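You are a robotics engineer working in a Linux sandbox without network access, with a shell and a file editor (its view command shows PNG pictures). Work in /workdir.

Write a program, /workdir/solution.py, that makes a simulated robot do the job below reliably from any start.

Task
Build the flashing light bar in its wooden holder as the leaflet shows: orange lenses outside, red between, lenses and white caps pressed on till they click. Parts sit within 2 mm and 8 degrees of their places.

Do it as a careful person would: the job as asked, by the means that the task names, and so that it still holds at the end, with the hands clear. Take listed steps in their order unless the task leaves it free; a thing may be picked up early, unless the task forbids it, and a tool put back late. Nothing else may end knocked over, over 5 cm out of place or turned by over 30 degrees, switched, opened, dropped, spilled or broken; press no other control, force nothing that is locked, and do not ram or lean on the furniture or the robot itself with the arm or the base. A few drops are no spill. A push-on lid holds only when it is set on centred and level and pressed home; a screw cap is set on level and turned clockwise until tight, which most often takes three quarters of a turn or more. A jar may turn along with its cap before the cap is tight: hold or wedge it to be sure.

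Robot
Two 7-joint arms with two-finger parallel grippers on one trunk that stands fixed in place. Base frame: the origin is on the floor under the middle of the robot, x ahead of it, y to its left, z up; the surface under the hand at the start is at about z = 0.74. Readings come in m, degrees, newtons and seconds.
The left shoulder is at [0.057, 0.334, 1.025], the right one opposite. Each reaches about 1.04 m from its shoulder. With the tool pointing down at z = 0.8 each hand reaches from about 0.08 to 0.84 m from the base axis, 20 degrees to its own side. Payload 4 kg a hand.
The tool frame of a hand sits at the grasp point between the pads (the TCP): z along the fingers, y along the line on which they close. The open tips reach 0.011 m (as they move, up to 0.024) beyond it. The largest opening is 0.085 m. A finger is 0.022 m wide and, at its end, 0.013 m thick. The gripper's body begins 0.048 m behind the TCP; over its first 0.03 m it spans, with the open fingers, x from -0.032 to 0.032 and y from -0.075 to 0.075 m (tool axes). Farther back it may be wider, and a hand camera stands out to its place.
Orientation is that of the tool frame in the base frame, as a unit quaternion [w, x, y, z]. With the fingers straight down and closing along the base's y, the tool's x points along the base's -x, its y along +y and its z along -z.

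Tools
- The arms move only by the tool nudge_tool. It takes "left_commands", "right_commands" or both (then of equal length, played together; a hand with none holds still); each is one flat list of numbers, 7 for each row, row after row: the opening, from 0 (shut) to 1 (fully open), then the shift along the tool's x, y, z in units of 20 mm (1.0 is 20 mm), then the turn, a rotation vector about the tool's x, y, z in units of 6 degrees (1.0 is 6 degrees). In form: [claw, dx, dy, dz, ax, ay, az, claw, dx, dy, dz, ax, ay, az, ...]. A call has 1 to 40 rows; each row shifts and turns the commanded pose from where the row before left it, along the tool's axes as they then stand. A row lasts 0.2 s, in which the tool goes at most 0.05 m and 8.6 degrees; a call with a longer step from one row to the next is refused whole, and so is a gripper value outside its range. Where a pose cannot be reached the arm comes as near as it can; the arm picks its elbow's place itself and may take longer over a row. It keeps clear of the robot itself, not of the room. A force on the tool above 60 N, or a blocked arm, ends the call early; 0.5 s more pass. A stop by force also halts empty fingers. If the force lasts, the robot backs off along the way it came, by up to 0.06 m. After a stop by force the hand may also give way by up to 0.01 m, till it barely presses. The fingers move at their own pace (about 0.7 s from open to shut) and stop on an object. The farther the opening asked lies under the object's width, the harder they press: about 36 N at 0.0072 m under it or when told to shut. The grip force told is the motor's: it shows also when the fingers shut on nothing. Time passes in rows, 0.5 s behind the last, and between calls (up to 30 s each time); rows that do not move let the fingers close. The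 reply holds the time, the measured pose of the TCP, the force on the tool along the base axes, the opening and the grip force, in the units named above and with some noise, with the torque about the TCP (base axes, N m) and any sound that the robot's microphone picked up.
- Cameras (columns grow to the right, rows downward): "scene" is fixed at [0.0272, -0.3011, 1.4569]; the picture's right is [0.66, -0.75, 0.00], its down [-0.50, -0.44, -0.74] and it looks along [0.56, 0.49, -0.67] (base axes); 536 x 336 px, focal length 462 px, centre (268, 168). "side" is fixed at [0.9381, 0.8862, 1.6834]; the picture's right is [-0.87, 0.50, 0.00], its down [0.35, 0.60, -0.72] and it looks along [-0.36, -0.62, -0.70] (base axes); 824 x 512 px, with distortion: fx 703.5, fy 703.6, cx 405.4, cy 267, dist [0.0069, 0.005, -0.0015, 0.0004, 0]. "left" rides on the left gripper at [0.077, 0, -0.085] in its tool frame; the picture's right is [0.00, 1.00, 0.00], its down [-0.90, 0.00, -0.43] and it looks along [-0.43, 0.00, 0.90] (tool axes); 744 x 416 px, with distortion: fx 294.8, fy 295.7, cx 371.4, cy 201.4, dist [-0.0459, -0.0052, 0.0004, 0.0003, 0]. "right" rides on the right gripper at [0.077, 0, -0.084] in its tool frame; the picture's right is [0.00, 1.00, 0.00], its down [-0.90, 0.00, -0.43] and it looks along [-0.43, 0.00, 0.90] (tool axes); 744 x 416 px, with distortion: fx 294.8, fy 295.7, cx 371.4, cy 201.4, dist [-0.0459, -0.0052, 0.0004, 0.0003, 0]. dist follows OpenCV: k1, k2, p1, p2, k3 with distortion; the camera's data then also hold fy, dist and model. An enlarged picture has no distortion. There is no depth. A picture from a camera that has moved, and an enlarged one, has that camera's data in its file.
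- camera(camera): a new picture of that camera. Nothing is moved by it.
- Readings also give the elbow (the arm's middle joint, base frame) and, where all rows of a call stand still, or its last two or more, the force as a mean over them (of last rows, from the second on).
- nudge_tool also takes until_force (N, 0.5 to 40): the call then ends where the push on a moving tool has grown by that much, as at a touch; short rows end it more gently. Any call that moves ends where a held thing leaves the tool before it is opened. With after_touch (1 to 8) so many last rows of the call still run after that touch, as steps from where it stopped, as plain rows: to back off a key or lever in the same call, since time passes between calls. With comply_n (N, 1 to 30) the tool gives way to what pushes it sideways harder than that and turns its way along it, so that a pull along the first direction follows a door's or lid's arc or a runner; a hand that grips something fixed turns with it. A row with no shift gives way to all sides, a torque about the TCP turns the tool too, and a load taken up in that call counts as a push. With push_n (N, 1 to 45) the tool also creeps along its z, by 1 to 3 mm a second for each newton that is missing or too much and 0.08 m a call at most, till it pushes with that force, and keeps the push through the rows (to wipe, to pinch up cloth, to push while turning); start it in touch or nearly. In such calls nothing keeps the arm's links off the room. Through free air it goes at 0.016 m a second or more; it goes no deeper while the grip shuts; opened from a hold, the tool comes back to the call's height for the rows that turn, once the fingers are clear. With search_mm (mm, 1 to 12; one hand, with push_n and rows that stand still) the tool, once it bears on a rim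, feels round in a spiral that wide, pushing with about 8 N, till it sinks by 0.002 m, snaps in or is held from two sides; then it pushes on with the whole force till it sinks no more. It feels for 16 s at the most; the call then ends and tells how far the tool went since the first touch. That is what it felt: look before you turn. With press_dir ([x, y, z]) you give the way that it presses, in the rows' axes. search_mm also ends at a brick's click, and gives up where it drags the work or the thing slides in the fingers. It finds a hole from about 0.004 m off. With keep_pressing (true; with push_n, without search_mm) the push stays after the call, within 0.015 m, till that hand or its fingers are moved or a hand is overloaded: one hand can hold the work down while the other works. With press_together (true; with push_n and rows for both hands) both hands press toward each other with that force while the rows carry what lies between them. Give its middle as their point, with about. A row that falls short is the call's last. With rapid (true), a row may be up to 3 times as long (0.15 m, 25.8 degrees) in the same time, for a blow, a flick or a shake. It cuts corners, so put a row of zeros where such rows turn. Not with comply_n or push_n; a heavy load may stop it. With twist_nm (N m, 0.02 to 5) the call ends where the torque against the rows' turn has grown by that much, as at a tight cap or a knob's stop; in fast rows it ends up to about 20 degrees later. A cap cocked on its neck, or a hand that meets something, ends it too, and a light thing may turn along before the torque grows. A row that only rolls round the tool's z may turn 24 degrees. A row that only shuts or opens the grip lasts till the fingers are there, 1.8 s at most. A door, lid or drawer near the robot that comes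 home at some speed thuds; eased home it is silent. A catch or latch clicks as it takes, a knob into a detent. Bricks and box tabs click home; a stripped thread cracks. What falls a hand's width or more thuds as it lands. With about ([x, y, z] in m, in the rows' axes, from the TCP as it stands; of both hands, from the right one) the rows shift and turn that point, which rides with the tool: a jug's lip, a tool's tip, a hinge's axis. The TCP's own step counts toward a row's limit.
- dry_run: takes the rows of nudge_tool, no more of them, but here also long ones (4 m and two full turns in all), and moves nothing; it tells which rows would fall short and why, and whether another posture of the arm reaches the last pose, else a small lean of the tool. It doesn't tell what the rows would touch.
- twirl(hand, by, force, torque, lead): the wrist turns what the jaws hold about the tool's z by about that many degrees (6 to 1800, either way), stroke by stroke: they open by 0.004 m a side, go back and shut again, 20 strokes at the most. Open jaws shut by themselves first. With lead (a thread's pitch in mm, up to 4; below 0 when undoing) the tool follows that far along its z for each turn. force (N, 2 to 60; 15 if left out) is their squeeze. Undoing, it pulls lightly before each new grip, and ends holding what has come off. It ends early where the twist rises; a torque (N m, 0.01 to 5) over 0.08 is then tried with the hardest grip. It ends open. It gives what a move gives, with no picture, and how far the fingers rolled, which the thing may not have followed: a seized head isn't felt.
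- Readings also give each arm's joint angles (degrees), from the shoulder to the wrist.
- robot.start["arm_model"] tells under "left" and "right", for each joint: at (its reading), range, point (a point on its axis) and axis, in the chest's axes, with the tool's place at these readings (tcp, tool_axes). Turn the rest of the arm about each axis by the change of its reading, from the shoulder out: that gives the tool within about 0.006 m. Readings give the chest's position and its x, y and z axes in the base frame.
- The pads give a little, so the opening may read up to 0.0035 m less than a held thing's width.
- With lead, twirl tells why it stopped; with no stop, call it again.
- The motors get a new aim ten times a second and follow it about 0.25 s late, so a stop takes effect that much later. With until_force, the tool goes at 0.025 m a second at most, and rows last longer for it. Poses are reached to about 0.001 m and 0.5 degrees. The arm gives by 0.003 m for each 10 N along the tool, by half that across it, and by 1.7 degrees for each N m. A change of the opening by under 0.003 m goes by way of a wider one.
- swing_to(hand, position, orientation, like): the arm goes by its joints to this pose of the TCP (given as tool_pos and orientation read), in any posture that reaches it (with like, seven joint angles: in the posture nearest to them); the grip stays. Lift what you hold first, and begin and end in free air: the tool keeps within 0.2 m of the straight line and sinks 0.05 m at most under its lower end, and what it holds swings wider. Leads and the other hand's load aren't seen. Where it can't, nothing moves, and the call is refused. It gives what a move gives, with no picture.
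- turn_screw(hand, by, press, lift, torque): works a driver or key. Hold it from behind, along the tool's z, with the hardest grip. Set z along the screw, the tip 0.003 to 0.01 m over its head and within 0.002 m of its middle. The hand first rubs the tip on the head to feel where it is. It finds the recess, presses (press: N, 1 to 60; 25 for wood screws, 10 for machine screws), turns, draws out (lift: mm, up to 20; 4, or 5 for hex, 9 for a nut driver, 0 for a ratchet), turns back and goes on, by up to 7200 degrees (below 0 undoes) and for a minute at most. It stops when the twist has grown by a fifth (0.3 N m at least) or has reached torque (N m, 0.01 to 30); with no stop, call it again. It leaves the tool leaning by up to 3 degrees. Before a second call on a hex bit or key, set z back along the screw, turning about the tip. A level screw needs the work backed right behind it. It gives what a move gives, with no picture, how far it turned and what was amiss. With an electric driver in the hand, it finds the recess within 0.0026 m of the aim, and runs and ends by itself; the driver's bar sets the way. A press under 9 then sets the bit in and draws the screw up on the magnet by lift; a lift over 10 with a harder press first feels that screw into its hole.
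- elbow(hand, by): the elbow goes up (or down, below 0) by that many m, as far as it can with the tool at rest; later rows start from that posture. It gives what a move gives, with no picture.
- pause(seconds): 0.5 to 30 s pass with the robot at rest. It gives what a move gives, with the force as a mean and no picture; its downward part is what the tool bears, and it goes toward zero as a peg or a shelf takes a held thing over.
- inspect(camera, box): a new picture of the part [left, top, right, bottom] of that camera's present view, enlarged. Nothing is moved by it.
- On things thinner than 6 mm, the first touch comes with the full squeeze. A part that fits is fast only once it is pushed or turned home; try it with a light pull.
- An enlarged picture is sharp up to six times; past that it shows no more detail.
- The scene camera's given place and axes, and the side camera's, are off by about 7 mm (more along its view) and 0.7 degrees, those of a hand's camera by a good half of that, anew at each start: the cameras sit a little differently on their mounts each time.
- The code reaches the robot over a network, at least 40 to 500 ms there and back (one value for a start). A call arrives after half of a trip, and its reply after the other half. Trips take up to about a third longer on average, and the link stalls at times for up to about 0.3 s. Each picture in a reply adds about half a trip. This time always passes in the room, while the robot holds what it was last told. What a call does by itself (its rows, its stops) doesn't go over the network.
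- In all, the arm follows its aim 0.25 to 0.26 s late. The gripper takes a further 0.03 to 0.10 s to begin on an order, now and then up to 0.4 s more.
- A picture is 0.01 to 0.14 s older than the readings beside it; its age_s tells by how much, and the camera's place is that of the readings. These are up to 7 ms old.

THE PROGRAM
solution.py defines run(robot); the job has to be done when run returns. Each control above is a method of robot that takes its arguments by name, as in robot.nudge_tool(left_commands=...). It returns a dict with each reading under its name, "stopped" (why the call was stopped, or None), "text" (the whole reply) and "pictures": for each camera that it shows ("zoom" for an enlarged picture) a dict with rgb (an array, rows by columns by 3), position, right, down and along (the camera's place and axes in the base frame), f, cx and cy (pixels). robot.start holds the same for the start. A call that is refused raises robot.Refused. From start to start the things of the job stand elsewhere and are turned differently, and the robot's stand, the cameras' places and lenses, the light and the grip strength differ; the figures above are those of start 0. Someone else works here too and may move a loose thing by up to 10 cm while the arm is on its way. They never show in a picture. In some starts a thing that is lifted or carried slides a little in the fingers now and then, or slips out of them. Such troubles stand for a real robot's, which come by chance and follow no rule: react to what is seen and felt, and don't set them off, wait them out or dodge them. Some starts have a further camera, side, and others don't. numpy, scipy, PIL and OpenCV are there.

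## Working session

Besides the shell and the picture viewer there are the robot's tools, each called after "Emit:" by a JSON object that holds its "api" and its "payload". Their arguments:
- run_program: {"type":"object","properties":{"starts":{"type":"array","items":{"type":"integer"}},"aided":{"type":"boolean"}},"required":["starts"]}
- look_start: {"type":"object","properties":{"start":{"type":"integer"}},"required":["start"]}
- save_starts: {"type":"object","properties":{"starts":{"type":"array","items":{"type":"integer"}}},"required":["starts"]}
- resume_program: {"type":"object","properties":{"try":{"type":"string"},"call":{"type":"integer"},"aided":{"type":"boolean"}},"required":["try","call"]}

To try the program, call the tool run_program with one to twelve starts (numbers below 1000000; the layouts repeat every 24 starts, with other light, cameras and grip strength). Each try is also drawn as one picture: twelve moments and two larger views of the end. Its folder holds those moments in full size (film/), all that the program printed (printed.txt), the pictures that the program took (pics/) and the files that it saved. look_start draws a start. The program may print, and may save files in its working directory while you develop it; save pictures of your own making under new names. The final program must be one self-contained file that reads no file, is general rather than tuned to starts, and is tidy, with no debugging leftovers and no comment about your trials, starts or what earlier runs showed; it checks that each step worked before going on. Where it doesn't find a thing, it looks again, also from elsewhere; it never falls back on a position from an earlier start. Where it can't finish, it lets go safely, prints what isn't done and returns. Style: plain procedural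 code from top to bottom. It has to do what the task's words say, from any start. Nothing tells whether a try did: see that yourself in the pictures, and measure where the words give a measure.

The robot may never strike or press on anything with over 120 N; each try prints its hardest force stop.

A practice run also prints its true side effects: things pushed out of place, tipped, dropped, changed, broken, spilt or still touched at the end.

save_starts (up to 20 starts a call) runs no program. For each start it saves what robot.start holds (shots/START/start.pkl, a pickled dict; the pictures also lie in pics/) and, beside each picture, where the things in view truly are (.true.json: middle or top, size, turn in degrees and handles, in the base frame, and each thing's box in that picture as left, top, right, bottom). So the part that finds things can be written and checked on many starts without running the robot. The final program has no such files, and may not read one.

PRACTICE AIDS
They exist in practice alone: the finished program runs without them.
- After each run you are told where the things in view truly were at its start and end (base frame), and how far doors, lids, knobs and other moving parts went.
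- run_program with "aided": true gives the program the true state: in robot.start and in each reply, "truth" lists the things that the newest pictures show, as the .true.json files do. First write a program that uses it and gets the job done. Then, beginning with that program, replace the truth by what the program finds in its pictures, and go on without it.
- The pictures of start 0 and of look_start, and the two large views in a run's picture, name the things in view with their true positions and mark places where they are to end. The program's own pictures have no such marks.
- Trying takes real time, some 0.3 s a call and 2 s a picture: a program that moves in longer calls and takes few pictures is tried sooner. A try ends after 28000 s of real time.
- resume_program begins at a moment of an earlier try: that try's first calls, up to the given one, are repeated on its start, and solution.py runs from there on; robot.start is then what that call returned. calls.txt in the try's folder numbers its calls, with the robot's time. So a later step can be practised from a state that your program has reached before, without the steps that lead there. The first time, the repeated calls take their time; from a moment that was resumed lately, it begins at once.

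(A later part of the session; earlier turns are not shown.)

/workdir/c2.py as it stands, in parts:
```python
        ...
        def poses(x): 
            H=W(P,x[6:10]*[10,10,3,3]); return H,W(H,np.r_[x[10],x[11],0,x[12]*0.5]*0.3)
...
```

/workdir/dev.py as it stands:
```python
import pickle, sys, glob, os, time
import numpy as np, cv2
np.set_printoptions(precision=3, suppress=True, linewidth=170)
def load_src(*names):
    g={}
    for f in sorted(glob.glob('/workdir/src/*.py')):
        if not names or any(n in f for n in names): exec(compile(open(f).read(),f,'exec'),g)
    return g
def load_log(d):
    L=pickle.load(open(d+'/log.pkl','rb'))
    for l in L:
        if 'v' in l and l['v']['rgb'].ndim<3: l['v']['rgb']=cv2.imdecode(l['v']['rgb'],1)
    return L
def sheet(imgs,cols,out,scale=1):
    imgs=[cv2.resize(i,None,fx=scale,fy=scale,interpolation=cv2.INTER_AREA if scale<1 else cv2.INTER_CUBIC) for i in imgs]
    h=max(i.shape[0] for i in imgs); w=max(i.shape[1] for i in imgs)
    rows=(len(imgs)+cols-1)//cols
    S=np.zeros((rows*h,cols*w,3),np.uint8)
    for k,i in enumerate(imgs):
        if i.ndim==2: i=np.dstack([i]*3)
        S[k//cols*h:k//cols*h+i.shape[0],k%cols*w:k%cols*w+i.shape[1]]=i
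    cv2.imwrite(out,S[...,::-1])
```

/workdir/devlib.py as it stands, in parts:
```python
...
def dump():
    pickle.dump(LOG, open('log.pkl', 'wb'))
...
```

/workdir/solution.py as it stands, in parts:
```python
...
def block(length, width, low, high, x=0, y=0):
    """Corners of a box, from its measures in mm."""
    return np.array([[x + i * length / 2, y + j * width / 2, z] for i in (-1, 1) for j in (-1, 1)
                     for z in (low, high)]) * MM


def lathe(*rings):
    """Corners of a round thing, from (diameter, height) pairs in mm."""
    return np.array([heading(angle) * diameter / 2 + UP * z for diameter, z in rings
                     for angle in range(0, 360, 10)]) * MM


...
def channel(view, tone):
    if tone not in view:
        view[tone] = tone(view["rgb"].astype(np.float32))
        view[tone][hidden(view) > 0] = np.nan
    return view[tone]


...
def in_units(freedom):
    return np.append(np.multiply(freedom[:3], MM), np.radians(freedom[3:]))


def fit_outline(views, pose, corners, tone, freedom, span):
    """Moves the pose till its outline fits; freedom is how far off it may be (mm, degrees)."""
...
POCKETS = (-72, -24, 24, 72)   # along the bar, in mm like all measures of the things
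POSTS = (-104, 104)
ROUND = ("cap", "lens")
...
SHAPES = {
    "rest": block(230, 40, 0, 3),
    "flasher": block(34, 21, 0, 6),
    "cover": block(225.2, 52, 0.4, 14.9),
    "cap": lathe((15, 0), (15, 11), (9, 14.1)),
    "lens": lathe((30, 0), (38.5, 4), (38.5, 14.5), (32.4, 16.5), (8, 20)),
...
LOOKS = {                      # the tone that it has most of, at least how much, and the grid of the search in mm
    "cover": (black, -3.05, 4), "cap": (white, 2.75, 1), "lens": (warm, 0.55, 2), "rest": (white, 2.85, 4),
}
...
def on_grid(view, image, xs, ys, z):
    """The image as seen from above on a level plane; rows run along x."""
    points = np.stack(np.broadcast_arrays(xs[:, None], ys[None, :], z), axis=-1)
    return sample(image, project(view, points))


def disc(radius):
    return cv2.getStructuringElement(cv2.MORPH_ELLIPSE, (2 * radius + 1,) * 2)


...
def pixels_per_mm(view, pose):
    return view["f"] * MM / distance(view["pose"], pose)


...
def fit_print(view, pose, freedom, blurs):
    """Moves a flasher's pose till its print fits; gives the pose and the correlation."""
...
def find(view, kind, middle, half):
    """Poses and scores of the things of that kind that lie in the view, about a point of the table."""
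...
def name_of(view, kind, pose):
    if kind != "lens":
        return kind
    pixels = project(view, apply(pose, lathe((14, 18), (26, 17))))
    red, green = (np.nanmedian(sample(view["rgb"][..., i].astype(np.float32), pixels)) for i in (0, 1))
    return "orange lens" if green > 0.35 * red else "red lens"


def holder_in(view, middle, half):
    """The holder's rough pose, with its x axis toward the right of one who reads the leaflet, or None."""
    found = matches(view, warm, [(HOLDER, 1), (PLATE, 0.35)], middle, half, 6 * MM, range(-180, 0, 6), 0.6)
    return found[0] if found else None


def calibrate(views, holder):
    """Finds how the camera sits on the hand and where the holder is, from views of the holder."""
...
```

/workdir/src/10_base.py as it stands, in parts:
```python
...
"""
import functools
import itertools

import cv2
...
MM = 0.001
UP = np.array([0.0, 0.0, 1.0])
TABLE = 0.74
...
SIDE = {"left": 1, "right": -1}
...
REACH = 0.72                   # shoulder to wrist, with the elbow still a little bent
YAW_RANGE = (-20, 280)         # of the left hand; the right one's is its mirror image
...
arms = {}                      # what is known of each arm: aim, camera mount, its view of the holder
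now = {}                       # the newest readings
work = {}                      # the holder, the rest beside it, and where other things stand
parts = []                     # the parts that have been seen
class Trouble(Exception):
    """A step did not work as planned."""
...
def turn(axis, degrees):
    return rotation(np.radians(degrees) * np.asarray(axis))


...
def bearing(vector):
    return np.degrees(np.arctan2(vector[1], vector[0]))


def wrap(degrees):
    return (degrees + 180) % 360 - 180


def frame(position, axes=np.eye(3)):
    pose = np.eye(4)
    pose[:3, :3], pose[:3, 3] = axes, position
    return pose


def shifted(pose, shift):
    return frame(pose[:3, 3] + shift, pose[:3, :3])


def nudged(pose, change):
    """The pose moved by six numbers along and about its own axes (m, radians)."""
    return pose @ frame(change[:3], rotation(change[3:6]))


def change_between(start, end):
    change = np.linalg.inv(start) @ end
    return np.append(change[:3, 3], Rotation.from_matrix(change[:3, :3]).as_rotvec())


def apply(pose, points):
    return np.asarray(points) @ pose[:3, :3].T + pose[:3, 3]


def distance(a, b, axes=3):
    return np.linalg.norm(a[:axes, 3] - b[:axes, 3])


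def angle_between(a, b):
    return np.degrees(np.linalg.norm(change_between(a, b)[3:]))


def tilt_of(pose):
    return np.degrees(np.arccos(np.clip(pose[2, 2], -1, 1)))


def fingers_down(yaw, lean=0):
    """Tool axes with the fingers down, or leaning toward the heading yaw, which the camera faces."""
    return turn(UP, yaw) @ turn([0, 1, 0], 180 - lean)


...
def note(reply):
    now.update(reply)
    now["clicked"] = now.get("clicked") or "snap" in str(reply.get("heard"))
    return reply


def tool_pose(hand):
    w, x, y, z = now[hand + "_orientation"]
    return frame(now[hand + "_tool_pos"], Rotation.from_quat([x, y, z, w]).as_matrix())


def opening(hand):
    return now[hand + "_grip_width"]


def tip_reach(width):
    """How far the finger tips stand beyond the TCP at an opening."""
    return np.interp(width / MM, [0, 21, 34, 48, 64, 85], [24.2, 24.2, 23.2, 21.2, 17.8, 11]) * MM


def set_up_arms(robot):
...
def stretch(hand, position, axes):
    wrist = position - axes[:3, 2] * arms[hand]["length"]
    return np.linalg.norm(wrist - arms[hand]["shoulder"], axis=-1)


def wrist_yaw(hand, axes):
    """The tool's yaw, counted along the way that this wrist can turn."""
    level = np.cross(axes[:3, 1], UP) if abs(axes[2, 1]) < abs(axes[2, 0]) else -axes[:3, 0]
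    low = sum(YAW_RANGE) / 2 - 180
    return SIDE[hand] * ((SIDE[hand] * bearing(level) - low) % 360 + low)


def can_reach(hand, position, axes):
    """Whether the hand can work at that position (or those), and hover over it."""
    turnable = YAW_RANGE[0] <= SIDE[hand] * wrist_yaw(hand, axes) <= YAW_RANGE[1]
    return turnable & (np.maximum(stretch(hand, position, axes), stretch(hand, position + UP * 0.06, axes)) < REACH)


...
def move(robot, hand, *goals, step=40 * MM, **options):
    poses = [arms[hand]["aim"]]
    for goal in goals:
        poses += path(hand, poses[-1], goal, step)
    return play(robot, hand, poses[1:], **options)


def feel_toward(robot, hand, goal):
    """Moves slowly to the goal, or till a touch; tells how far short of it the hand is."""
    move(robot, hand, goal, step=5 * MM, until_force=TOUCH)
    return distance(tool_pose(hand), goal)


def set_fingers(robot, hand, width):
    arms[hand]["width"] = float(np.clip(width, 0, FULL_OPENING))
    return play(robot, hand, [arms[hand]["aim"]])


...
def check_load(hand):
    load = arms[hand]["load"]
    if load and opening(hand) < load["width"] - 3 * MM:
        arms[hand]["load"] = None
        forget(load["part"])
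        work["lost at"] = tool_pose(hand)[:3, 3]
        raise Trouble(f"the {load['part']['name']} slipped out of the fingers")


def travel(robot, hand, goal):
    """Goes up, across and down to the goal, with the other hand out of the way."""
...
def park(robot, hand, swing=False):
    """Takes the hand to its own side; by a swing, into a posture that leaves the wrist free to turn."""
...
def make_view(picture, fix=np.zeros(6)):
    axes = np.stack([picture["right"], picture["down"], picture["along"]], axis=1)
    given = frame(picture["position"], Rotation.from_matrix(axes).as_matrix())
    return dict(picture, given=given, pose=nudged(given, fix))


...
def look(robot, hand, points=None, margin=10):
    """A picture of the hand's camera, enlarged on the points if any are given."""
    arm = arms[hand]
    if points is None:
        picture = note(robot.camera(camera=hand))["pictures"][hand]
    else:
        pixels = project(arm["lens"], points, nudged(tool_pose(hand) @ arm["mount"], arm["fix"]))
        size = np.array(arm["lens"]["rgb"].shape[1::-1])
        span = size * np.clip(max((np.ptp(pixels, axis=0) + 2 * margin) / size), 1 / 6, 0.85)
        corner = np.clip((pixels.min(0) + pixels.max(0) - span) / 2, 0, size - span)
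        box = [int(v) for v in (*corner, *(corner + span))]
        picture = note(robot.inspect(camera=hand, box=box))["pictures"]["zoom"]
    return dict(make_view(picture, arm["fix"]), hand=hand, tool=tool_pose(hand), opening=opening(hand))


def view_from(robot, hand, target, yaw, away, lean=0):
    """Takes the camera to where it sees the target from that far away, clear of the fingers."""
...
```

```bash
cd /workdir && cat > src/40_stock.py <<'E'


# ---------------------------------------------------------------- what lies where

STEPS = (                      # the leaflet's order: each part's name, place along the bar and height
    [("flasher", x, 14) for x in POCKETS],
    [("cover", 0, 14)],
    [("cap", x, 30) for x in POSTS],
    [(colour + " lens", x, 26) for colour, x in zip(("orange", "red", "red", "orange"), POCKETS)],
)
KINDS = ("flasher", "cover", "cap", "lens")
TILES = {"right": ((0.1, -0.11), (-0.1, -0.11)), "left": ((-0.1, 0.19), (0.1, 0.19))}
TILE = (0.125, 0.19)
CELL = 2 * MM                  # of the map of the table, which has the holder in its middle
MAP_HALF = 250


def slab(length, width, *heights, x=0, y=0):
    """Points all over level rectangles, from measures in mm."""
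    xs, ys = (np.linspace(-size / 2, size / 2, int(size / 2) + 2) for size in (length, width))
    return np.stack(np.meshgrid(xs + x, ys + y, heights), axis=-1).reshape(-1, 3) * MM


SURFACES = {
    "holder": np.vstack([
        slab(256, 80, 8), slab(226, 52, 14),
        *(slab(*size, x=x) for x in POSTS for size in ((38, 73, 13), (6, 6, 38))),
        *(slab(2.5, 27, 22, x=x + end) for x in POCKETS for end in (-19, 19)),
        *(slab(8, 2.5, 22, x=x + end, y=y) for x in POCKETS for end in (-16, 16) for y in (-12.3, 12.3))]),
    "rest": np.vstack([slab(230, 40, 3), slab(206, 12, 12)]),
    "flasher": slab(34, 21, 0, 6),
    "cover": slab(226, 52, 0, 16),
    "cap": np.vstack([SHAPES["cap"], lathe((15, 4), (15, 8))]),
    "lens": np.vstack([SHAPES["lens"], lathe((38.5, 9), (22, 19))]),
}


def middle_of_work():
    return work["holder"][:3, 3]


def seat_pose(hand, seat):
    return arms[hand]["holder"] @ seat["place"]


def loose_parts():
    return [part for part in parts if not part.get("seat")]


def obstacles(hand, skipped):
    """Points on everything known that a hand could meet."""
    things = [("holder", arms[hand]["holder"])] + [("rest", pose) for pose, _ in work["rests"][:1]]
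    things += [(part["kind"], part["pose"]) for part in parts if part is not skipped]
    return np.vstack([apply(pose, SURFACES[kind]) for kind, pose in things])


def cells(points):
    index = np.clip(np.round((points - middle_of_work())[..., :2] / CELL) + MAP_HALF, 0, 2 * MAP_HALF).astype(int)
    return index[..., 0], index[..., 1]


def covered(points, margin):
    area = np.zeros((2 * MAP_HALF + 1,) * 2, np.uint8)
    area[cells(points)] = 1
    return cv2.dilate(area, disc(round(margin / CELL))) > 0


def matlike(rgb):
    return (rgb[..., 1:].max(-1) - rgb[..., 0]) / (rgb.sum(-1) + 30)


def map_the_mat(view):
    """Notes where the view shows bare mat, or things that are known and so need no place in the map."""
    x, y, z = middle_of_work()
    span = CELL * np.arange(-MAP_HALF, MAP_HALF + 1)
    work["bare"] |= on_grid(view, cv2.blur(channel(view, matlike), (3, 3)), x + span, y + span, z) > 0.06
    work["bare"] |= covered(obstacles(view["hand"], None), 10 * MM)


def clutter():
    """Where unknown things stand, or the mats end."""
    return cv2.morphologyEx(np.uint8(~work["bare"]), cv2.MORPH_OPEN, disc(4)) > 0


def settled(view, pose):
    """A flasher's pose with what the table tells about it, if it lies on the table."""
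    sight = pose[:3, 3] - view["pose"][:3, 3]
    level = frame(apply(pose, [0, 0, 5 * MM]) - UP * 5 * MM, turn(UP, bearing(pose[:, 0])))
    pose = level if tilt_of(pose) < 5 else pose
    gap = apply(pose, SHAPES["flasher"])[:, 2].min() - arms[view["hand"]]["holder"][2, 3]
    return shifted(pose, sight * gap / -sight[2]) if gap < 1.6 * MM else pose


def take_stock(view, kind, middle, half):
    """Brings the list of loose parts of a kind up to date for what the view shows about a point."""
    seen = []
    for pose, score in find(view, kind, middle, half):
        pose = settled(view, pose) if kind == "flasher" else pose
        taken = [part for part in parts if part.get("seat") and part["kind"] == kind] + seen
        if pose[0, 3] < middle_of_work()[0] + 0.25 and not any(same_place(kind, pose, part["pose"]) for part in taken):
            known = [part for part in loose_parts() if part["kind"] == kind and same_place(kind, pose, part["pose"])]
            part = known[0] if known else {"kind": kind, "failed": [], "score": 0}
            score *= pixels_per_mm(view, pose)
            if score > part["score"] or half != TILE:
                part.update(name=name_of(view, kind, pose), pose=pose, score=score)
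            if not known:
                parts.append(part)
            seen.append(part)
    return seen


def same_place(kind, a, b):
    return distance(a, b, 2) < (0.12 if kind == "cover" else 1.8 * SHAPES[kind][:, 1].max())


def forget(part):
    parts[:] = [other for other in parts if other is not part]


def survey(robot, hand, target, kinds, yaw=0):
    view_from(robot, hand, target, yaw, 0.3)
    view = look(robot, hand, target + block(230, 360, 0, 0), 0)
    for kind in kinds:
        take_stock(view, kind, target, TILE)
    return view


def find_holder(robot):
    """The holder's rough pose, from the pictures of the start or else from views all over the table."""
    for picture in robot.start["pictures"].values():
        yield holder_in(make_view(picture), np.array([0.6, 0, TABLE]), (0.3, 0.5))
    for hand in SIDE:
        for x in (0.6, 0.45):
            target = np.array([x, SIDE[hand] * 0.15, TABLE])
            view_from(robot, hand, target, 0, 0.35)
            yield holder_in(look(robot, hand), target, (0.25, 0.35))


def learn_holder(robot, hand, rough):
    """Looks at the holder from four sides, to learn where it is for this hand, and how the camera sits."""
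    views = []
    for yaw, along, away, lean in ((250, 50, 0.22, 0), (180, 0, 0.24, 0), (90, -50, 0.22, 0), (10, 0, 0.19, 28)):
        view_from(robot, hand, apply(rough, [SIDE[hand] * along * MM, 0, 10 * MM]), yaw, away, lean)
        views.append(look(robot, hand, apply(rough, block(280, 104, 0, 14))))
    fix, holder, score = calibrate(views, rough)
    if score > 0.7:
        arms[hand].update(fix=fix, holder=holder)
    return score > 0.7


def get_to_know(robot):
    """Calibrates both hands on the holder, and lists the parts around it."""
    work["holder"] = next((arms["right"]["holder"] for rough in find_holder(robot)
                           if rough is not None and learn_holder(robot, "right", rough)), None)
    if work["holder"] is None:
        raise Trouble("the wooden holder was not found")
    work.update(rests=[], bare=np.zeros((2 * MAP_HALF + 1,) * 2, bool))
    views = []
    for hand, tiles in TILES.items():
        if "holder" not in arms[hand] and not any(learn_holder(robot, hand, work["holder"]) for _ in range(2)):
            raise Trouble(f"the {hand} camera could not be calibrated")
        for x, y in tiles:
            target = arms[hand]["holder"][:3, 3] + [x, y, 0]
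            views.append(survey(robot, hand, target, KINDS))
            work["rests"] = sorted(work["rests"] + find(views[-1], "rest", target, TILE), key=lambda fit: -fit[1])
    for view in views:
        map_the_mat(view)


def search(robot, kind, found):
    """Looks for a missing part till found() holds: where it was last, then all around the holder."""
    spots = [work.pop("lost at")] if "lost at" in work else []
    spots += [middle_of_work() + [x, y, 0] for tiles in TILES.values() for x, y in tiles]
    spots += [middle_of_work() + [x, y, 0] for x in (-0.08, 0.1) for y in (-0.25, 0.3)]
    for yaw in (0, 180):
        for spot in spots:
            hand = "left" if spot[1] > 0 else "right"
            survey(robot, hand, np.append(spot[:2], arms[hand]["holder"][2, 3]), [kind], yaw)
            if found():
                return True
    return False
E
cat > src/50_planning.py <<'E'


# ---------------------------------------------------------------- how to grip, and where to set down

GRIPS = {                      # the tool's yaws on the part, the height of the grip's middle and of the tips (mm)
    "flasher": ((0, 180, 90, 270), 4, 1.3), "cap": (range(0, 360, 15), 7, 4),
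    "lens": (range(0, 360, 15), 11, 7.5), "cover": ((90, 270), 13, 8),
}
WEB = block(26.2, 22, 13, 16)  # of the cover between its middle holes, as the fingers' edges meet it
CLEARANCE = 1.3 * MM
LEANS = (0, 8, -8, 15, -15, 22, -22, 29, -29, 36, -36)


def hand_boxes(width, wide):
    """The hand as boxes in the tool's frame, while it opens from width to wide: x from, to, |y| from, to, front."""
    tip, inner, outer = tip_reach(width) / MM, width / MM / 2, wide / MM / 2
    return np.array([
        (-11, 11, inner, outer + 13, tip), (-11, 11, inner, outer + 15, tip - 9), (-12, 12, inner, outer + 22, tip - 20),
        (-18, 18, 0, outer + 36, tip - 40), (-32, 32, 0, 75, -48), (50, 100, 0, 45, -66)]) * MM


def room_ahead(pose, boxes, points):
    """How far the hand can go on along its fingers before it comes too close to the points."""
    x, y, z = apply(np.linalg.inv(pose), points).T
    y, room = abs(y), 1.0
    for x_from, x_to, y_from, y_to, front in boxes:
        inside = (x > x_from - CLEARANCE) & (x < x_to + CLEARANCE) & (y > y_from - CLEARANCE / 2) & (y < y_to + CLEARANCE)
        room = min(room, z[inside].min(initial=1.0) - front - CLEARANCE)
    return room


def box_fronts(pose, boxes):
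    return apply(pose, [(x, side * y, front) for *xs, _, y, front in boxes for x in xs for side in (-1, 1)])


def clear_of_leaflet(pose, boxes, part_x):
    """The leaflet stands behind the holder and the parts, and leans back."""
    corners = box_fronts(pose, boxes)
    return (corners[:, 0] - 0.45 * (corners[:, 2] - TABLE)).max() < max(part_x + 0.035, middle_of_work()[0] + 0.18)


def grip_on(part, axes, offset, play, points):
    """The tool's pose, the width and the bite of a grip that goes as deep as wanted or possible."""
    _, middle, tips = GRIPS[part["kind"]]
    body = apply(part["pose"], WEB if part["kind"] == "cover" else SURFACES[part["kind"]])
    pose = frame(apply(part["pose"], UP * middle * MM) + axes[:, 0] * offset, axes)
    local = apply(np.linalg.inv(pose), body)
    local = local[abs(local[:, 0]) < (11 * MM if part["kind"] != "cover" else 1)]
    width = np.ptp(local[:, 1])
    pose = pose @ frame([0, (local[:, 1].max() + local[:, 1].min()) / 2, 0])
    boxes = hand_boxes(width, width + 2 * play)
    heights = box_fronts(pose, boxes[:1])[:, 2] - apply(part["pose"], SHAPES[part["kind"]])[:, 2].min()
    depth = min(min(heights.max() - tips * MM, heights.min() - CLEARANCE) / -axes[2, 2], room_ahead(pose, boxes, points))
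    sides = (local[:, 1] > local[:, 1].max() - 1.5 * MM, local[:, 1] < local[:, 1].min() + 1.5 * MM)
    bite = depth + tip_reach(width) - max(local[side, 2].min() for side in sides)
    return pose @ frame([0, 0, depth]), width, bite, boxes


def seat_goals(hand, part, pose, seats):
    """The seats that this hand reaches with such a grip, best first, each with the part's pose in it."""
    goals = []
    for seat in seats:
        for spin in (0,) if part["kind"] == "flasher" else (0, 180):
            goal = seat_pose(hand, seat) @ frame([0, 0, 0], turn(UP, spin))
            tool = goal @ np.linalg.inv(part["pose"]) @ pose
            swing = abs(wrist_yaw(hand, tool) - wrist_yaw(hand, pose))
            if seat["name"] == part["name"] and can_reach(hand, tool[:3, 3], tool) and (part["kind"] != "cover" or swing < 95):
                goals.append((strain(hand, tool) + swing / 400, seat, goal))
    return sorted(goals, key=lambda goal: goal[0])


def strain(hand, pose):
    """A cost that grows toward the limits of the wrist and of the arm's reach."""
    twist = abs(SIDE[hand] * wrist_yaw(hand, pose) - sum(YAW_RANGE) / 2)
    return (twist / 150) ** 4 + 4 * stretch(hand, pose[:3, 3], pose)


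def plan_grip(part, seats):
    """The best grip on a loose part; it has a seat if the part can go there at once. None if there is no grip."""
    kind, best, junk = part["kind"], None, clutter()
    yaws, _, tips = GRIPS[kind]
    for hand in SIDE:
        points = obstacles(hand, part)
        points = points[np.linalg.norm(points - part["pose"][:3, 3], axis=1) < 0.14]
        for yaw, lean, offset, play in itertools.product(yaws, LEANS, (0, 6, -6, 11, -11), (4.5, 2.5)):
            if offset and kind != "flasher" or abs(offset) > 6 and yaw % 180 or abs(lean) > 22 and kind == "cover":
                continue
            own = part["pose"][:3, :3] @ turn(UP, yaw)
            axes = fingers_down(bearing(own[:, 0]), lean)
            cost = abs(lean) / 8 + abs(offset) / 10 + (play < 3) / 2 + 4 * abs(own[2, 1])
            square = not (lean or offset or tilt_of(part["pose"]) > 5 or kind == "flasher" and yaw % 180)
            if (best and cost + 10 * (not square) > best["cost"]) or not can_reach(hand, part["pose"][:3, 3] + UP * 0.025, axes):
                continue
            turned = dict(part, pose=frame(part["pose"][:3, 3], own)) if kind in ROUND else part
            pose, width, bite, boxes = grip_on(turned, axes, offset * MM, play * MM, points)
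            if bite < 1.5 * MM or not can_reach(hand, pose[:3, 3], pose) or not clear_of_leaflet(pose, boxes, part["pose"][0, 3]):
                continue
            goals = seat_goals(hand, turned, pose, seats) if square and bite > 3 * MM else []
            cost += strain(hand, pose) + (goals[0][0] if goals else 14) + 8 * max(1 - bite / (4.5 * MM), 0)
            cost += 6 * junk[cells(box_fronts(pose, boxes[:3]))].mean()
            cost += 7 * sum(angle_between(pose, old) < 20 for old in part["failed"])
            cost -= distance(hover_over(pose), tool_pose(hand)) < 15 * MM and angle_between(pose, tool_pose(hand)) < 7
            if not best or cost < best["cost"]:
                best = {"cost": cost, "hand": hand, "part": part, "lies": turned["pose"], "pose": pose, "width": width,
                        "wide": width + 2 * play * MM, "seat": goals[0][1] if goals else None,
                        "goal": goals[0][2] if goals else None}
    return best


def hover_over(pose):
    return pose @ frame([0, 0, -0.08])


def plan_set_down(hand, load, seats):
    """The tool's pose for setting the load on free mat, where a hand can grip it for one of the seats."""
    part, here, points = load["part"], arms[hand]["aim"], obstacles(hand, load["part"])
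    room = cv2.distanceTransform(np.uint8(work["bare"] & ~covered(points, CELL)), cv2.DIST_L2, 5) * CELL
    spots = np.stack(np.meshgrid(np.arange(-0.15, 0.15, 0.008), np.arange(-0.23, 0.25, 0.008), 0), axis=-1).reshape(-1, 3)
    spots = spots + arms[hand]["holder"][:3, 3]
    takers = [other for other in SIDE for seat in seats if seat["name"] == part["name"]
              and can_reach(other, seat_pose(other, seat)[:3, 3] + UP * 0.03, fingers_down(SIDE[other] * 90))]
    handy = np.any([stretch(other, spots + UP * 0.08, fingers_down(0)) < REACH - 0.01 for other in takers or SIDE], axis=0)
    boxes, options = hand_boxes(load["width"], load["wide"]), []
    lean = here[:3, :3] @ fingers_down(wrist_yaw(hand, here)).T
    outline = SURFACES[part["kind"]][::3 if part["kind"] != "cover" else 29]
    if part["kind"] == "flasher":
        outline = np.vstack([outline, block(22, 56, 0, 0)])
    own_yaw = bearing((here @ load["grip"])[:, 0])
    spins = range(-90, 91, 15) if part["kind"] != "cover" else [wrap(2 * (bearing(work["holder"][:, 0]) - own_yaw)) / 2]
    for spin in spins:
        tool = frame([0, 0, 0], turn(UP, spin) @ lean @ fingers_down(wrist_yaw(hand, here)))
        held = tool @ load["grip"]
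        tool = shifted(tool, -np.append(held[:2, 3], apply(held, SHAPES[part["kind"]])[:, 2].min()))
        foot = np.vstack([apply(tool @ load["grip"], outline), box_fronts(tool, boxes[:1])])
        free = room[cells(spots[:, None] + foot)].min(axis=1)
        costs = 30 * ~handy - np.minimum(free, 15 * MM) / MM + abs(spin) / 90
        costs += 8 * np.linalg.norm(spots - here[:3, 3], axis=1)
        usable = (free > 0) & can_reach(hand, spots + tool[:3, 3], tool)
        options += [(cost, shifted(tool, spot)) for cost, spot in zip(costs[usable], spots[usable])]
    for _, pose in sorted(options, key=lambda option: option[0]):
        if room_ahead(pose, boxes, points) > 0 and clear_of_leaflet(pose, boxes, 0):
            return pose
    return load["taken at"]
E
cat > src/60_assembly.py <<'E'


# ---------------------------------------------------------------- taking, setting down and fitting

RISE = {"flasher": 8, "cover": 24, "cap": 8, "lens": 4}      # how high over its seat a part first meets it, in mm
HELD_FREEDOM = {"cover": (1, 1, 3, 3, 3, 3), "cap": (3, 0.7, 2, 1, 5, 0), "lens": (3, 0.7, 2, 1, 5, 0)}


def look_again(robot, hand, part):
    """Measures a loose part anew from close by; one that is gone is struck from the list."""
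    middle = np.append(part["pose"][:2, 3], max(part["pose"][2, 3] - 2 * MM, arms[hand]["holder"][2, 3]))
    middle[2] = middle[2] if part["kind"] == "flasher" else arms[hand]["holder"][2, 3]
    view = look(robot, hand, apply(part["pose"], SHAPES[part["kind"]]), 30)
    if not any(other is part for other in take_stock(view, part["kind"], middle, (0.025, 0.025))):
        forget(part)
        work["lost at"] = middle
        raise Trouble(f"the {part['name']} is not where it was seen")


def approach(robot, plan, seats):
    """Hovers over the part and plans anew by what is seen there, till the plan stands."""
    for _ in range(4):
        hand = plan["hand"]
        arms[hand]["width"] = plan["wide"]
        travel(robot, hand, hover_over(plan["pose"]))
        look_again(robot, hand, plan["part"])
        plan, old = plan_grip(plan["part"], seats), plan
        if not plan:
            raise Trouble(f"there is no room to grip the {old['part']['name']}")
        if plan["hand"] == hand and distance(plan["pose"], old["pose"]) < 0.015 and angle_between(plan["pose"], old["pose"]) < 20:
            return plan
    raise Trouble(f"no steady view of the {plan['part']['name']}")


def take(robot, plan):
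    hand, part, pose = plan["hand"], plan["part"], plan["pose"]
    arms[hand]["width"] = plan["wide"]
    move(robot, hand, hover_over(pose), pose @ frame([0, 0, -0.035]))
    short = feel_toward(robot, hand, pose)
    part["failed"].append(pose)
    if short > 2.5 * MM:
        move(robot, hand, hover_over(pose))
        raise Trouble(f"the fingers met something on the way to the {part['name']}")
    for _ in range(3):
        if abs(change_between(pose, tool_pose(hand))[0]) > 0.5 * MM and plan["seat"]:
            move(robot, hand, shifted(pose, UP * 2 * MM), pose)
    set_fingers(robot, hand, 0)
    if not plan["width"] - (4 if plan["seat"] else 7) * MM < opening(hand) < plan["width"] + 3 * MM:
        set_fingers(robot, hand, plan["wide"])
        move(robot, hand, hover_over(pose))
        raise Trouble(f"the fingers did not close on the {part['name']} as they should")
    part["failed"].pop()
    grip = np.linalg.inv(tool_pose(hand)) @ plan["lies"]
    grip[1, 3] = (np.linalg.inv(pose) @ plan["lies"])[1, 3]
    arms[hand]["load"] = {"part": part, "grip": grip, "width": opening(hand), "wide": plan["wide"], "taken at": pose}
    move(robot, hand, shifted(pose, UP * 0.02), step=10 * MM)
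    check_load(hand)


def let_go(robot, hand, wide):
    """Opens the fingers and draws them back; the part stays where it was held."""
    load, arms[hand]["load"] = arms[hand]["load"], None
    load["part"].update(pose=tool_pose(hand) @ load["grip"], failed=[])
    set_fingers(robot, hand, wide)
    move(robot, hand, arms[hand]["aim"] @ frame([0, 0, -0.02]), step=10 * MM)
    move(robot, hand, arms[hand]["aim"] @ frame([0, 0, -0.06]), arms[hand]["aim"] @ frame([0, 0, -0.06]))


def set_down(robot, hand, seats):
    load = arms[hand]["load"]
    pose = plan_set_down(hand, load, seats)
    travel(robot, hand, shifted(pose, UP * 0.025))
    feel_toward(robot, hand, shifted(pose, UP * -3 * MM))
    check_load(hand)
    let_go(robot, hand, load["wide"])
    lies = load["part"]["pose"]
    load["part"]["pose"] = frame([*lies[:2, 3], arms[hand]["holder"][2, 3]], turn(UP, bearing(lies[:, 0])))


def measure_grip(robot, hand):
    """Finds how the part sits in the fingers now."""
    load = arms[hand]["load"]
    kind, pose = load["part"]["kind"], tool_pose(hand) @ load["grip"]
    view = look(robot, hand, apply(pose, SHAPES[kind]), 22)
    if kind == "flasher":
        guesses = [fit_print(view, nudged(pose, in_units((x, 0, 0, 0, 0, 0))), (3, 0.5, 2, 1, 8, 1), (1.0, 0.5))
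                   for x in (0, -3, 3, -6, 6)]
        pose, score = fit_print(view, max(guesses, key=lambda fit: fit[1])[0], (3, 1, 1.5, 1, 8, 1), (0.5, 0.25))
    else:
        pose, score = fit_outline([view], pose, SHAPES[kind], LOOKS[kind][0], HELD_FREEDOM[kind], 5)
    if score > (0.65 if kind == "flasher" else 0.3):
        load["grip"] = np.linalg.inv(view["tool"]) @ pose


def tool_for(hand, goal):
    """The tool's pose that brings the held part to the goal; a slight tilt is left for the seat to take out."""
    grip = arms[hand]["load"]["grip"]
    tool = goal @ np.linalg.inv(grip)
    if angle_between(tool, frame(tool[:3, 3], fingers_down(wrist_yaw(hand, tool)))) < 2:
        tool[:3, :3] = fingers_down(wrist_yaw(hand, tool))
    return shifted(tool, goal[:3, 3] - (tool @ grip)[:3, 3])


def push(robot, hand, force, rows=4, **options):
    play(robot, hand, [arms[hand]["aim"]] * rows, push_n=force, **options)
    check_load(hand)


def fit_in(robot, hand, seat, goal):
    """Sets the held part into its seat by touch, and presses it on if it is to click."""
    load = arms[hand]["load"]
    part, kind = load["part"], load["part"]["kind"]
    rise = RISE[kind] * MM
    travel(robot, hand, shifted(tool_for(hand, goal), UP * (rise + 10 * MM)))
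    measure_grip(robot, hand)
    tool = tool_for(hand, goal)
    if tool[2, 2] > -np.cos(np.radians(6)) or kind == "flasher" and distance(tool, goal, 2) > 1.5 * MM:
        raise Trouble(f"the {part['name']} sits askew in the fingers")
    now["clicked"] = False
    for attempt in range(3):
        move(robot, hand, shifted(tool, UP * (rise + 3 * MM)))
        feel_toward(robot, hand, shifted(tool, UP * -2 * MM))
        check_load(hand)
        if kind in ROUND and not now["clicked"]:
            push(robot, hand, 20, 6)
        elif tool_pose(hand)[2, 3] > tool[2, 3] + 1.5 * MM:
            push(robot, hand, 9, 2, search_mm=3)
        if now["clicked"] if kind in ROUND else tool_pose(hand)[2, 3] < tool[2, 3] + 1.5 * MM:
            break
    else:
        raise Trouble(f"the {part['name']} did not go into its place")
    let_go(robot, hand, load["width"] + 7 * MM)
    part.update(seat=seat, pose=goal)
    seat["part"] = part


def next_plan(robot, seats):
    """The easiest grip toward filling one of the seats, or one that clears the way to it."""
    def wanted():
        return [part for part in loose_parts() if any(seat["name"] == part["name"] for seat in seats)]
    if not wanted() and not search(robot, seats[0]["name"].split()[-1], wanted):
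        return None
    neighbours = [other for other in loose_parts() for part in wanted()
                  if other is not part and distance(other["pose"], part["pose"]) < 0.14]
    for group in (wanted(), neighbours):
        plans = [plan for plan in (plan_grip(part, seats) for part in group) if plan]
        if plans:
            return min(plans, key=lambda plan: plan["cost"])
    return None


def free_hands(robot, seats):
    """After a trouble: what is still in the fingers is set down on the mat."""
    for hand in SIDE:
        try:
            if arms[hand]["load"]:
                note(robot.pause(seconds=0.5))
                check_load(hand)
                set_down(robot, hand, seats)
        except (Trouble, robot.Refused) as trouble:
            print("Trouble:", trouble)


def fill(robot, seats):
    """Does one step of the leaflet; tells whether it is complete."""
    for _ in range(8 + 5 * len(seats)):
        empty = [seat for seat in seats if not seat["part"]]
        if not empty:
            return True
        try:
            plan = next_plan(robot, empty)
            if not plan:
                break
            plan = approach(robot, plan, empty)
            take(robot, plan)
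            if plan["seat"]:
                fit_in(robot, plan["hand"], plan["seat"], plan["goal"])
            else:
                set_down(robot, plan["hand"], empty)
        except (Trouble, robot.Refused) as trouble:
            print("Trouble:", trouble)
            free_hands(robot, empty)
    return False


def run(robot):
    for memory in (arms, now, work, parts):
        memory.clear()
    steps = [[{"name": name, "place": frame([x * MM, 0, z * MM]), "part": None} for name, x, z in step] for step in STEPS]
    set_up_arms(robot)
    try:
        for hand in SIDE:
            park(robot, hand, swing=True)
        get_to_know(robot)
        for seats in steps:
            if not fill(robot, seats):
                break
    except (Trouble, robot.Refused) as trouble:
        print("Trouble:", trouble)
    for hand in SIDE:
        park(robot, hand)
    missing = [seat["name"] for seats in steps for seat in seats if not seat["part"]]
    print("Not done: " + ", ".join(missing) if missing else "The light bar is built.")
E
python - <<'E'
s=open('/workdir/src/10_base.py').read()
s=s.replace("import functools\n","import functools\nimport itertools\n")
s=s.replace('''tool=tool_pose(hand), opening=opening(hand))''','''hand=hand, tool=tool_pose(hand), opening=opening(hand))''')
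s=s.replace('''        arms[hand]["load"] = None
        work["lost at"]''','''        arms[hand]["load"] = None
        forget(load["part"])
        work["lost at"]''')
open('/workdir/src/10_base.py','w').write(s)
E
mkdir -p dbg; cat > dbg/90_debug.py <<'E'


# ---- development logging
import pickle, time, traceback
LOG, VIEWS = [], []
_print = print
def say(*a):
    LOG.append('%6.1f ' % now.get('clock', 0) + ' '.join(str(x) for x in a))
    open('log.txt', 'a').write(LOG[-1] + '\n')
def print(*a):
    say('>>>', *a); _print('%.0f' % now.get('clock', 0), *a)
def mm(v): return '[' + ' '.join('%.1f' % (x / MM) for x in v) + ']'
def six(c): return mm(c[:3]) + '(' + ' '.join('%.1f' % x for x in np.degrees(c[3:])) + ')'
def rel(p): return mm(p[:3, 3] - (middle_of_work() if work.get('holder') is not None else 0))
def wrapped(name, before=None, after=None):
    f = globals()[name]
    def g(*a, **k):
        t = time.process_time(); memo = before(*a, **k) if before else None
        r = f(*a, **k)
        if after: after(r, memo, time.process_time() - t, *a, **k)
        return r
    globals()[name] = g
def _look(v, m, t, robot, hand, *a, **k):
    import inspect as I
    tag = I.stack()[2].function
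    w = {k: x for k, x in v.items() if isinstance(k, str)}; w['rgb'] = cv2.imencode('.png', v['rgb'])[1]
    load = arms[hand]['load']
    VIEWS.append(dict(v=w, tag=tag, clock=now['clock'], truth=now.get('truth'), holder=arms[hand].get('holder'), grip=load and load['grip'].copy(), kind=load and load['part']['kind']))
    say('look #%d' % (len(VIEWS) - 1), tag)
wrapped('look', None, _look)
def _play(r, m, t, robot, hand, poses, **k):
    if k or r['stopped'] or r.get('heard') or distance(tool_pose(hand), poses[-1]) > 2 * MM:
        say('  play', hand, k, 'miss', mm(tool_pose(hand)[:3, 3] - poses[-1][:3, 3]), 'F', r[hand + '_ft_force'], 'w %.1f' % (opening(hand) / MM), 'heard', r.get('heard'), (r['stopped'] or '')[:150 if 'until_force' not in k or 'changed by' not in (r['stopped'] or '') else 18],
            [l for l in r['text'].split('\n') if 'search' in l or 'felt' in l])
wrapped('play', None, _play)
wrapped('calibrate', None, lambda r, m, t, *a: say('calibrate', six(r[0]), mm(r[1][:3, 3]), '%.2f' % bearing(r[1][:, 0]), 'score %.2f' % r[2], 't %.1f' % t))
wrapped('find', None, lambda r, m, t, v, kind, *a, **k: say('  find', kind, ['%s y%.0f t%.0f q%.2f' % (rel(p), bearing(p[:, 0]), tilt_of(p), q) for p, q in r], 't %.1f' % t))
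def _plan(p, m, t, part, seats):
    say('  plan', part['name'], rel(part['pose']), 't %.1f' % t, p and '%s cost %.1f yaw %.0f lean %.0f w %.1f/%.1f z %.1f seat %s' % (p['hand'], p['cost'], wrist_yaw(p['hand'], p['pose']), 180 - tilt_of(p['pose']), p['width'] / MM, p['wide'] / MM, (p['pose'][2, 3] - TABLE) / MM, p['seat'] and p['seat']['place'][0, 3]))
wrapped('plan_grip', None, _plan)
wrapped('plan_set_down', None, lambda r, m, t, hand, *a: say('  set down at', rel(r), 'yaw %.0f' % wrist_yaw(hand, r), 't %.1f' % t))
wrapped('take', lambda robot, p: say('TAKE', p['part']['name'], p['hand']), lambda r, m, t, robot, p: say('  took w %.1f' % (opening(p['hand']) / MM), 'grip', mm(arms[p['hand']]['load']['grip'][:3, 3])))
wrapped('measure_grip', lambda robot, hand: arms[hand]['load']['grip'].copy(), lambda r, m, t, robot, hand: say('  grip change', six(change_between(m, arms[hand]['load']['grip'])), 'now', mm(arms[hand]['load']['grip'][:3, 3]), 'q %.2f' % work.get('q', -1)))
wrapped('fit_outline', None, lambda r, *a, **k: work.update(q=r[1]))
wrapped('fit_print', None, lambda r, *a, **k: work.update(q=r[1]))
wrapped('fit_in', lambda robot, hand, seat, goal: (work.update(goal=goal), say('FIT', seat['name'], seat['place'][0, 3])), lambda *a: say('  fitted'))
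def _held(hand):
    if arms[hand]['load'] and 'goal' in work:
        say('    part-goal', six(change_between(work['goal'], tool_pose(hand) @ arms[hand]['load']['grip'])))
wrapped('feel_toward', None, lambda r, m, t, robot, hand, goal: _held(hand))
wrapped('push', None, lambda r, m, t, robot, hand, *a, **k: _held(hand))
_run = run
def run(robot):
    try:
        _run(robot)
        view_from(robot, 'right' if middle_of_work()[1] < 0 else 'left', middle_of_work(), 0, 0.25, 20)
        look(robot, 'right' if middle_of_work()[1] < 0 else 'left', apply(work['holder'], block(260, 80, 0, 46)))
    except Exception:
        print(traceback.format_exc())
    pickle.dump(VIEWS, open('log.pkl', 'wb'))
    pickle.dump({k: v for k, v in work.items()}, open('work.pkl', 'wb'))
E
cat > mk.sh <<'E'
#!/bin/bash
cd /workdir
if [ "$1" = final ]; then cat src/*.py > solution.py; else cat src/*.py dbg/90_debug.py $@ > solution.py; fi
python -c "import ast;ast.parse(open('solution.py').read())" && wc -l solution.py
E
chmod +x mk.sh; ./mk.sh
cat > pl.py <<'E'
from dev import *
G=load_src(); globals().update(G)
CAL=pickle.load(open('tmp/cal.pkl','rb'))
class R: pass
ims=[]
for d in (['runs/011_start1']+sorted(glob.glob('runs/012*')))[:int(sys.argv[1])]:
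    L=load_log(d); n=d.split('start')[1]
    R.start=pickle.load(open('shots/%s/start.pkl'%n,'rb')); parts.clear(); set_up_arms(R)
    for h in SIDE: arms[h]['fix'],arms[h]['holder']=CAL[d,h]
    work.update(holder=arms['left']['holder'],rests=[],bare=np.zeros((501,501),bool))
    V=[]
    for l in [l for l in L if l['tag']=='survey']:
        v=l['v']; v['pose']=nudged(v['given'],arms['left']['fix']); v['hand']='left'; mid=np.r_[l['t'][:2],work['holder'][2,3]]
        for k in KINDS: take_stock(v,k,mid,TILE)
        work['rests']=sorted(work['rests']+find(v,'rest',mid,TILE),key=lambda f:-f[1]); V.append(v)
    for v in V: map_the_mat(v)
    im=np.dstack([work['bare']*255,~clutter()*255,~covered(obstacles('left',None),CELL)*255]).astype(np.uint8); ims.append(im[380:130:-1,480:80:-1].copy())
    seats=[{"name": name, "place": frame([x * MM, 0, z * MM]), "part": None} for step in STEPS for name, x, z in step]
    print(d)
    for p in parts:
        t0=time.time(); P=plan_grip(p,seats); s=''
        if P and not P['seat']:
            arms[P['hand']]['aim']=P['pose']
            Q=plan_set_down(P['hand'],dict(part=p,grip=np.linalg.inv(P['pose'])@P['lies'],width=P['width'],wide=P['wide'],**{'taken at':P['pose']}),seats); s='-> %s'%np.round((Q[:3,3]-middle_of_work())/MM)
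        print('  ',p['name'],np.round((p['pose'][:3,3]-middle_of_work())/MM),'%.0f'%tilt_of(p['pose']),P and '%s %.1f yaw %.0f lean %.0f w%.0f/%.0f seat %s'%(P['hand'],P['cost'],wrist_yaw(P['hand'],P['pose']),180-tilt_of(P['pose']),P['width']/MM,P['wide']/MM,P['seat'] and P['seat']['place'][0,3]),s,'%.1fs'%(time.time()-t0))
sheet(ims,3,'tmp/a.png')
E
python pl.py 5
```

```text
1221 solution.py
runs/011_start1
   cover [151. -50.  -0.] 0 right 19.5 yaw -172 lean 22 w26/35 seat None -> [141. -48.  28.] 0.1s
   red lens [  31. -164.    0.] 0 right 5.4 yaw -91 lean 0 w39/48 seat 0.024  0.5s
   flasher [-155.   39.    0.] 0 left 18.6 yaw 137 lean 8 w21/30 seat None -> [-40. 172.  27.] 0.9s
   orange lens [-124. -220.    0.] 0 right 4.7 yaw -90 lean 0 w39/48 seat 0.07200000000000001  0.6s
   orange lens [-117. -141.    0.] 0 right 4.8 yaw -91 lean 0 w39/48 seat 0.07200000000000001  0.6s
   red lens [-102.  -77.    0.] 0 right 5.0 yaw -90 lean 0 w39/48 seat 0.024  0.9s
   flasher [-152.  254.    0.] 0 left 5.5 yaw 184 lean 0 w21/26 seat -0.07200000000000001  0.1s
   flasher [-136.  300.    0.] 0 left 5.1 yaw 205 lean 0 w21/30 seat -0.07200000000000001  0.1s
   flasher [176. 181.   0.] 0 left 19.5 yaw 148 lean 22 w21/30 seat None -> [ 42. 207.  28.] 0.5s
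   cap [ 63. 126.   0.] 0 left 17.7 yaw 165 lean 8 w15/24 seat None -> [ 47. 179.  27.] 0.7s
   cap [ 82. 166.   0.] 0 left 17.7 yaw 165 lean 8 w15/24 seat None -> [ 55. 187.  27.] 0.6s
runs/012_start10
   cover [  74. -129.    0.] 0 right 5.2 yaw -177 lean 0 w26/35 seat 0.0  0.1s
   red lens [  -7. -205.    0.] 0 right 4.7 yaw -90 lean 0 w39/48 seat 0.024  0.6s
   flasher [-168.   37.    0.] 0 left 8.0 yaw 118 lean 0 w21/30 seat -0.07200000000000001  0.1s
   orange lens [-123. -217.    0.] 0 right 4.2 yaw -92 lean 0 w39/48 seat 0.07200000000000001  0.6s
   orange lens [ -86. -143.    0.] 0 right 4.4 yaw -91 lean 0 w39/48 seat 0.07200000000000001  0.6s
   red lens [-104.  -84.   -0.] 0 left 4.5 yaw 87 lean 0 w39/48 seat -0.024  0.6s
   flasher [-131.  293.    0.] 0 left 4.0 yaw 165 lean 0 w21/30 seat -0.07200000000000001  0.1s
   flasher [-61. 245.   0.] 0 left 17.6 yaw 116 lean 15 w34/43 seat None -> [-43. 181.  27.] 0.7s
   cap [-50. 229.   0.] 0 left 5.5 yaw 92 lean 0 w15/24 seat -0.10400000000000001  0.4s
   flasher [ 69. 164.   2.] 6 left 16.6 yaw 152 lean 0 w34/43 seat None -> [ 82. 162.  24.] 0.8s
   cap [ 22. 180.   0.] 0 left 4.4 yaw 91 lean 0 w15/24 seat -0.10400000000000001  0.4s
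runs/012_start2
   cover [124. -23.   0.] 0 left 17.8 yaw 173 lean 8 w26/35 seat None -> [ 88. -22.  30.] 0.1s
   red lens [  72. -184.    0.] 0 right 5.6 yaw -91 lean 0 w39/48 seat 0.024  0.6s
   orange lens [-140. -216.    1.] 0 right 6.7 yaw -105 lean 0 w39/48 seat 0.07200000000000001  0.6s
   red lens [-119.  -67.   -0.] 0 left 4.6 yaw 90 lean 0 w39/48 seat -0.024  0.6s
   orange lens [-109. -146.   -0.] 0 left 4.7 yaw 89 lean 0 w39/48 seat -0.07200000000000001  0.6s
   flasher [-107.  165.   11.] 0 left 4.8 yaw 214 lean 0 w21/30 seat -0.07200000000000001  0.1s
   flasher [-36. 260.   0.] 0 left 5.2 yaw 4 lean 0 w21/30 seat -0.07200000000000001  0.1s
   cap [-37. 220.   0.] 0 left 4.5 yaw 90 lean 0 w15/24 seat -0.10400000000000001  0.5s
   cap [  5. 163.   0.] 0 left 4.6 yaw 92 lean 0 w15/24 seat -0.10400000000000001  0.4s
   flasher [ 56. 159.   2.] 6 left 16.8 yaw 167 lean 0 w21/30 seat None -> [ 66. 170.  25.] 0.9s
   flasher [140. 153.   0.] 0 left 6.7 yaw 38 lean 0 w21/30 seat -0.07200000000000001  0.1s
runs/012_start4
   flasher [115.  73.   0.] 0 left 6.7 yaw 25 lean 0 w21/30 seat -0.07200000000000001  0.1s
   cover [114. -82.  -0.] 0 left 17.8 yaw 185 lean 8 w26/35 seat None -> [ 72. -62.  30.] 0.1s
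   red lens [ -15. -202.    0.] 0 left 5.2 yaw 90 lean 0 w39/48 seat -0.024  0.6s
   flasher [-88.  38.   5.] 17 left 27.0 yaw 152 lean 36 w35/44 seat None -> [ 95. 115.  29.] 1.0s
   orange lens [ -97. -137.    0.] 0 left 4.7 yaw 91 lean 0 w39/48 seat -0.07200000000000001  0.6s
   red lens [-96. -48.   0.] 0 left 4.6 yaw 89 lean 0 w39/48 seat -0.024  0.6s
   orange lens [-136. -215.    0.] 0 right 5.3 yaw -119 lean 0 w39/48 seat 0.07200000000000001  0.6s
   flasher [-40. 146.   0.] 0 left 16.7 yaw 156 lean 0 w21/30 seat None -> [ 84. 148.  25.] 0.7s
   cap [-44. 195.  -0.] 0 left 4.4 yaw 89 lean 0 w15/24 seat -0.10400000000000001  0.4s
   flasher [ 36. 164.   5.] 16 left 16.8 yaw 142 lean 0 w34/43 seat None -> [ 33. 187.  24.] 0.8s
   cap [134. 210.   0.] 0 left 5.1 yaw 90 lean 0 w15/24 seat -0.10400000000000001  0.3s
runs/012_start5
   cover [ 94. -66.   0.] 0 left 5.0 yaw 176 lean 0 w26/35 seat 0.0  0.0s
   red lens [  14. -205.    0.] 0 left 5.0 yaw 92 lean 0 w39/48 seat -0.024  0.6s
   flasher [-106.   -8.    4.] 14 left 16.2 yaw 104 lean 0 w34/43 seat None -> [ -62. -207.   27.] 1.1s
   flasher [-153.   63.    0.] 0 left 17.7 yaw 150 lean 0 w21/30 seat None -> [-91. -75.  25.] 0.9s
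   orange lens [ -91. -151.    0.] 0 left 4.5 yaw 90 lean 0 w39/48 seat -0.07200000000000001  0.6s
   red lens [-139.  -59.   -0.] 0 left 4.3 yaw 149 lean 0 w39/48 seat -0.024  0.6s
   orange lens [-148. -169.    0.] 0 left 4.5 yaw 165 lean 0 w39/48 seat -0.07200000000000001  0.6s
   flasher [-101.  176.   11.] 33 left 17.6 yaw 136 lean 0 w22/31 seat None -> [-58. 179.  37.] 0.7s
   cap [-13. 195.   0.] 0 left 4.2 yaw 91 lean 0 w15/24 seat -0.10400000000000001  0.4s
   flasher [113.  92.   0.] 0 left 5.9 yaw 119 lean 0 w21/30 seat -0.07200000000000001  0.1s
   cap [132. 164.   0.] 0 left 4.8 yaw 89 lean 0 w15/24 seat -0.10400000000000001  0.3s
```

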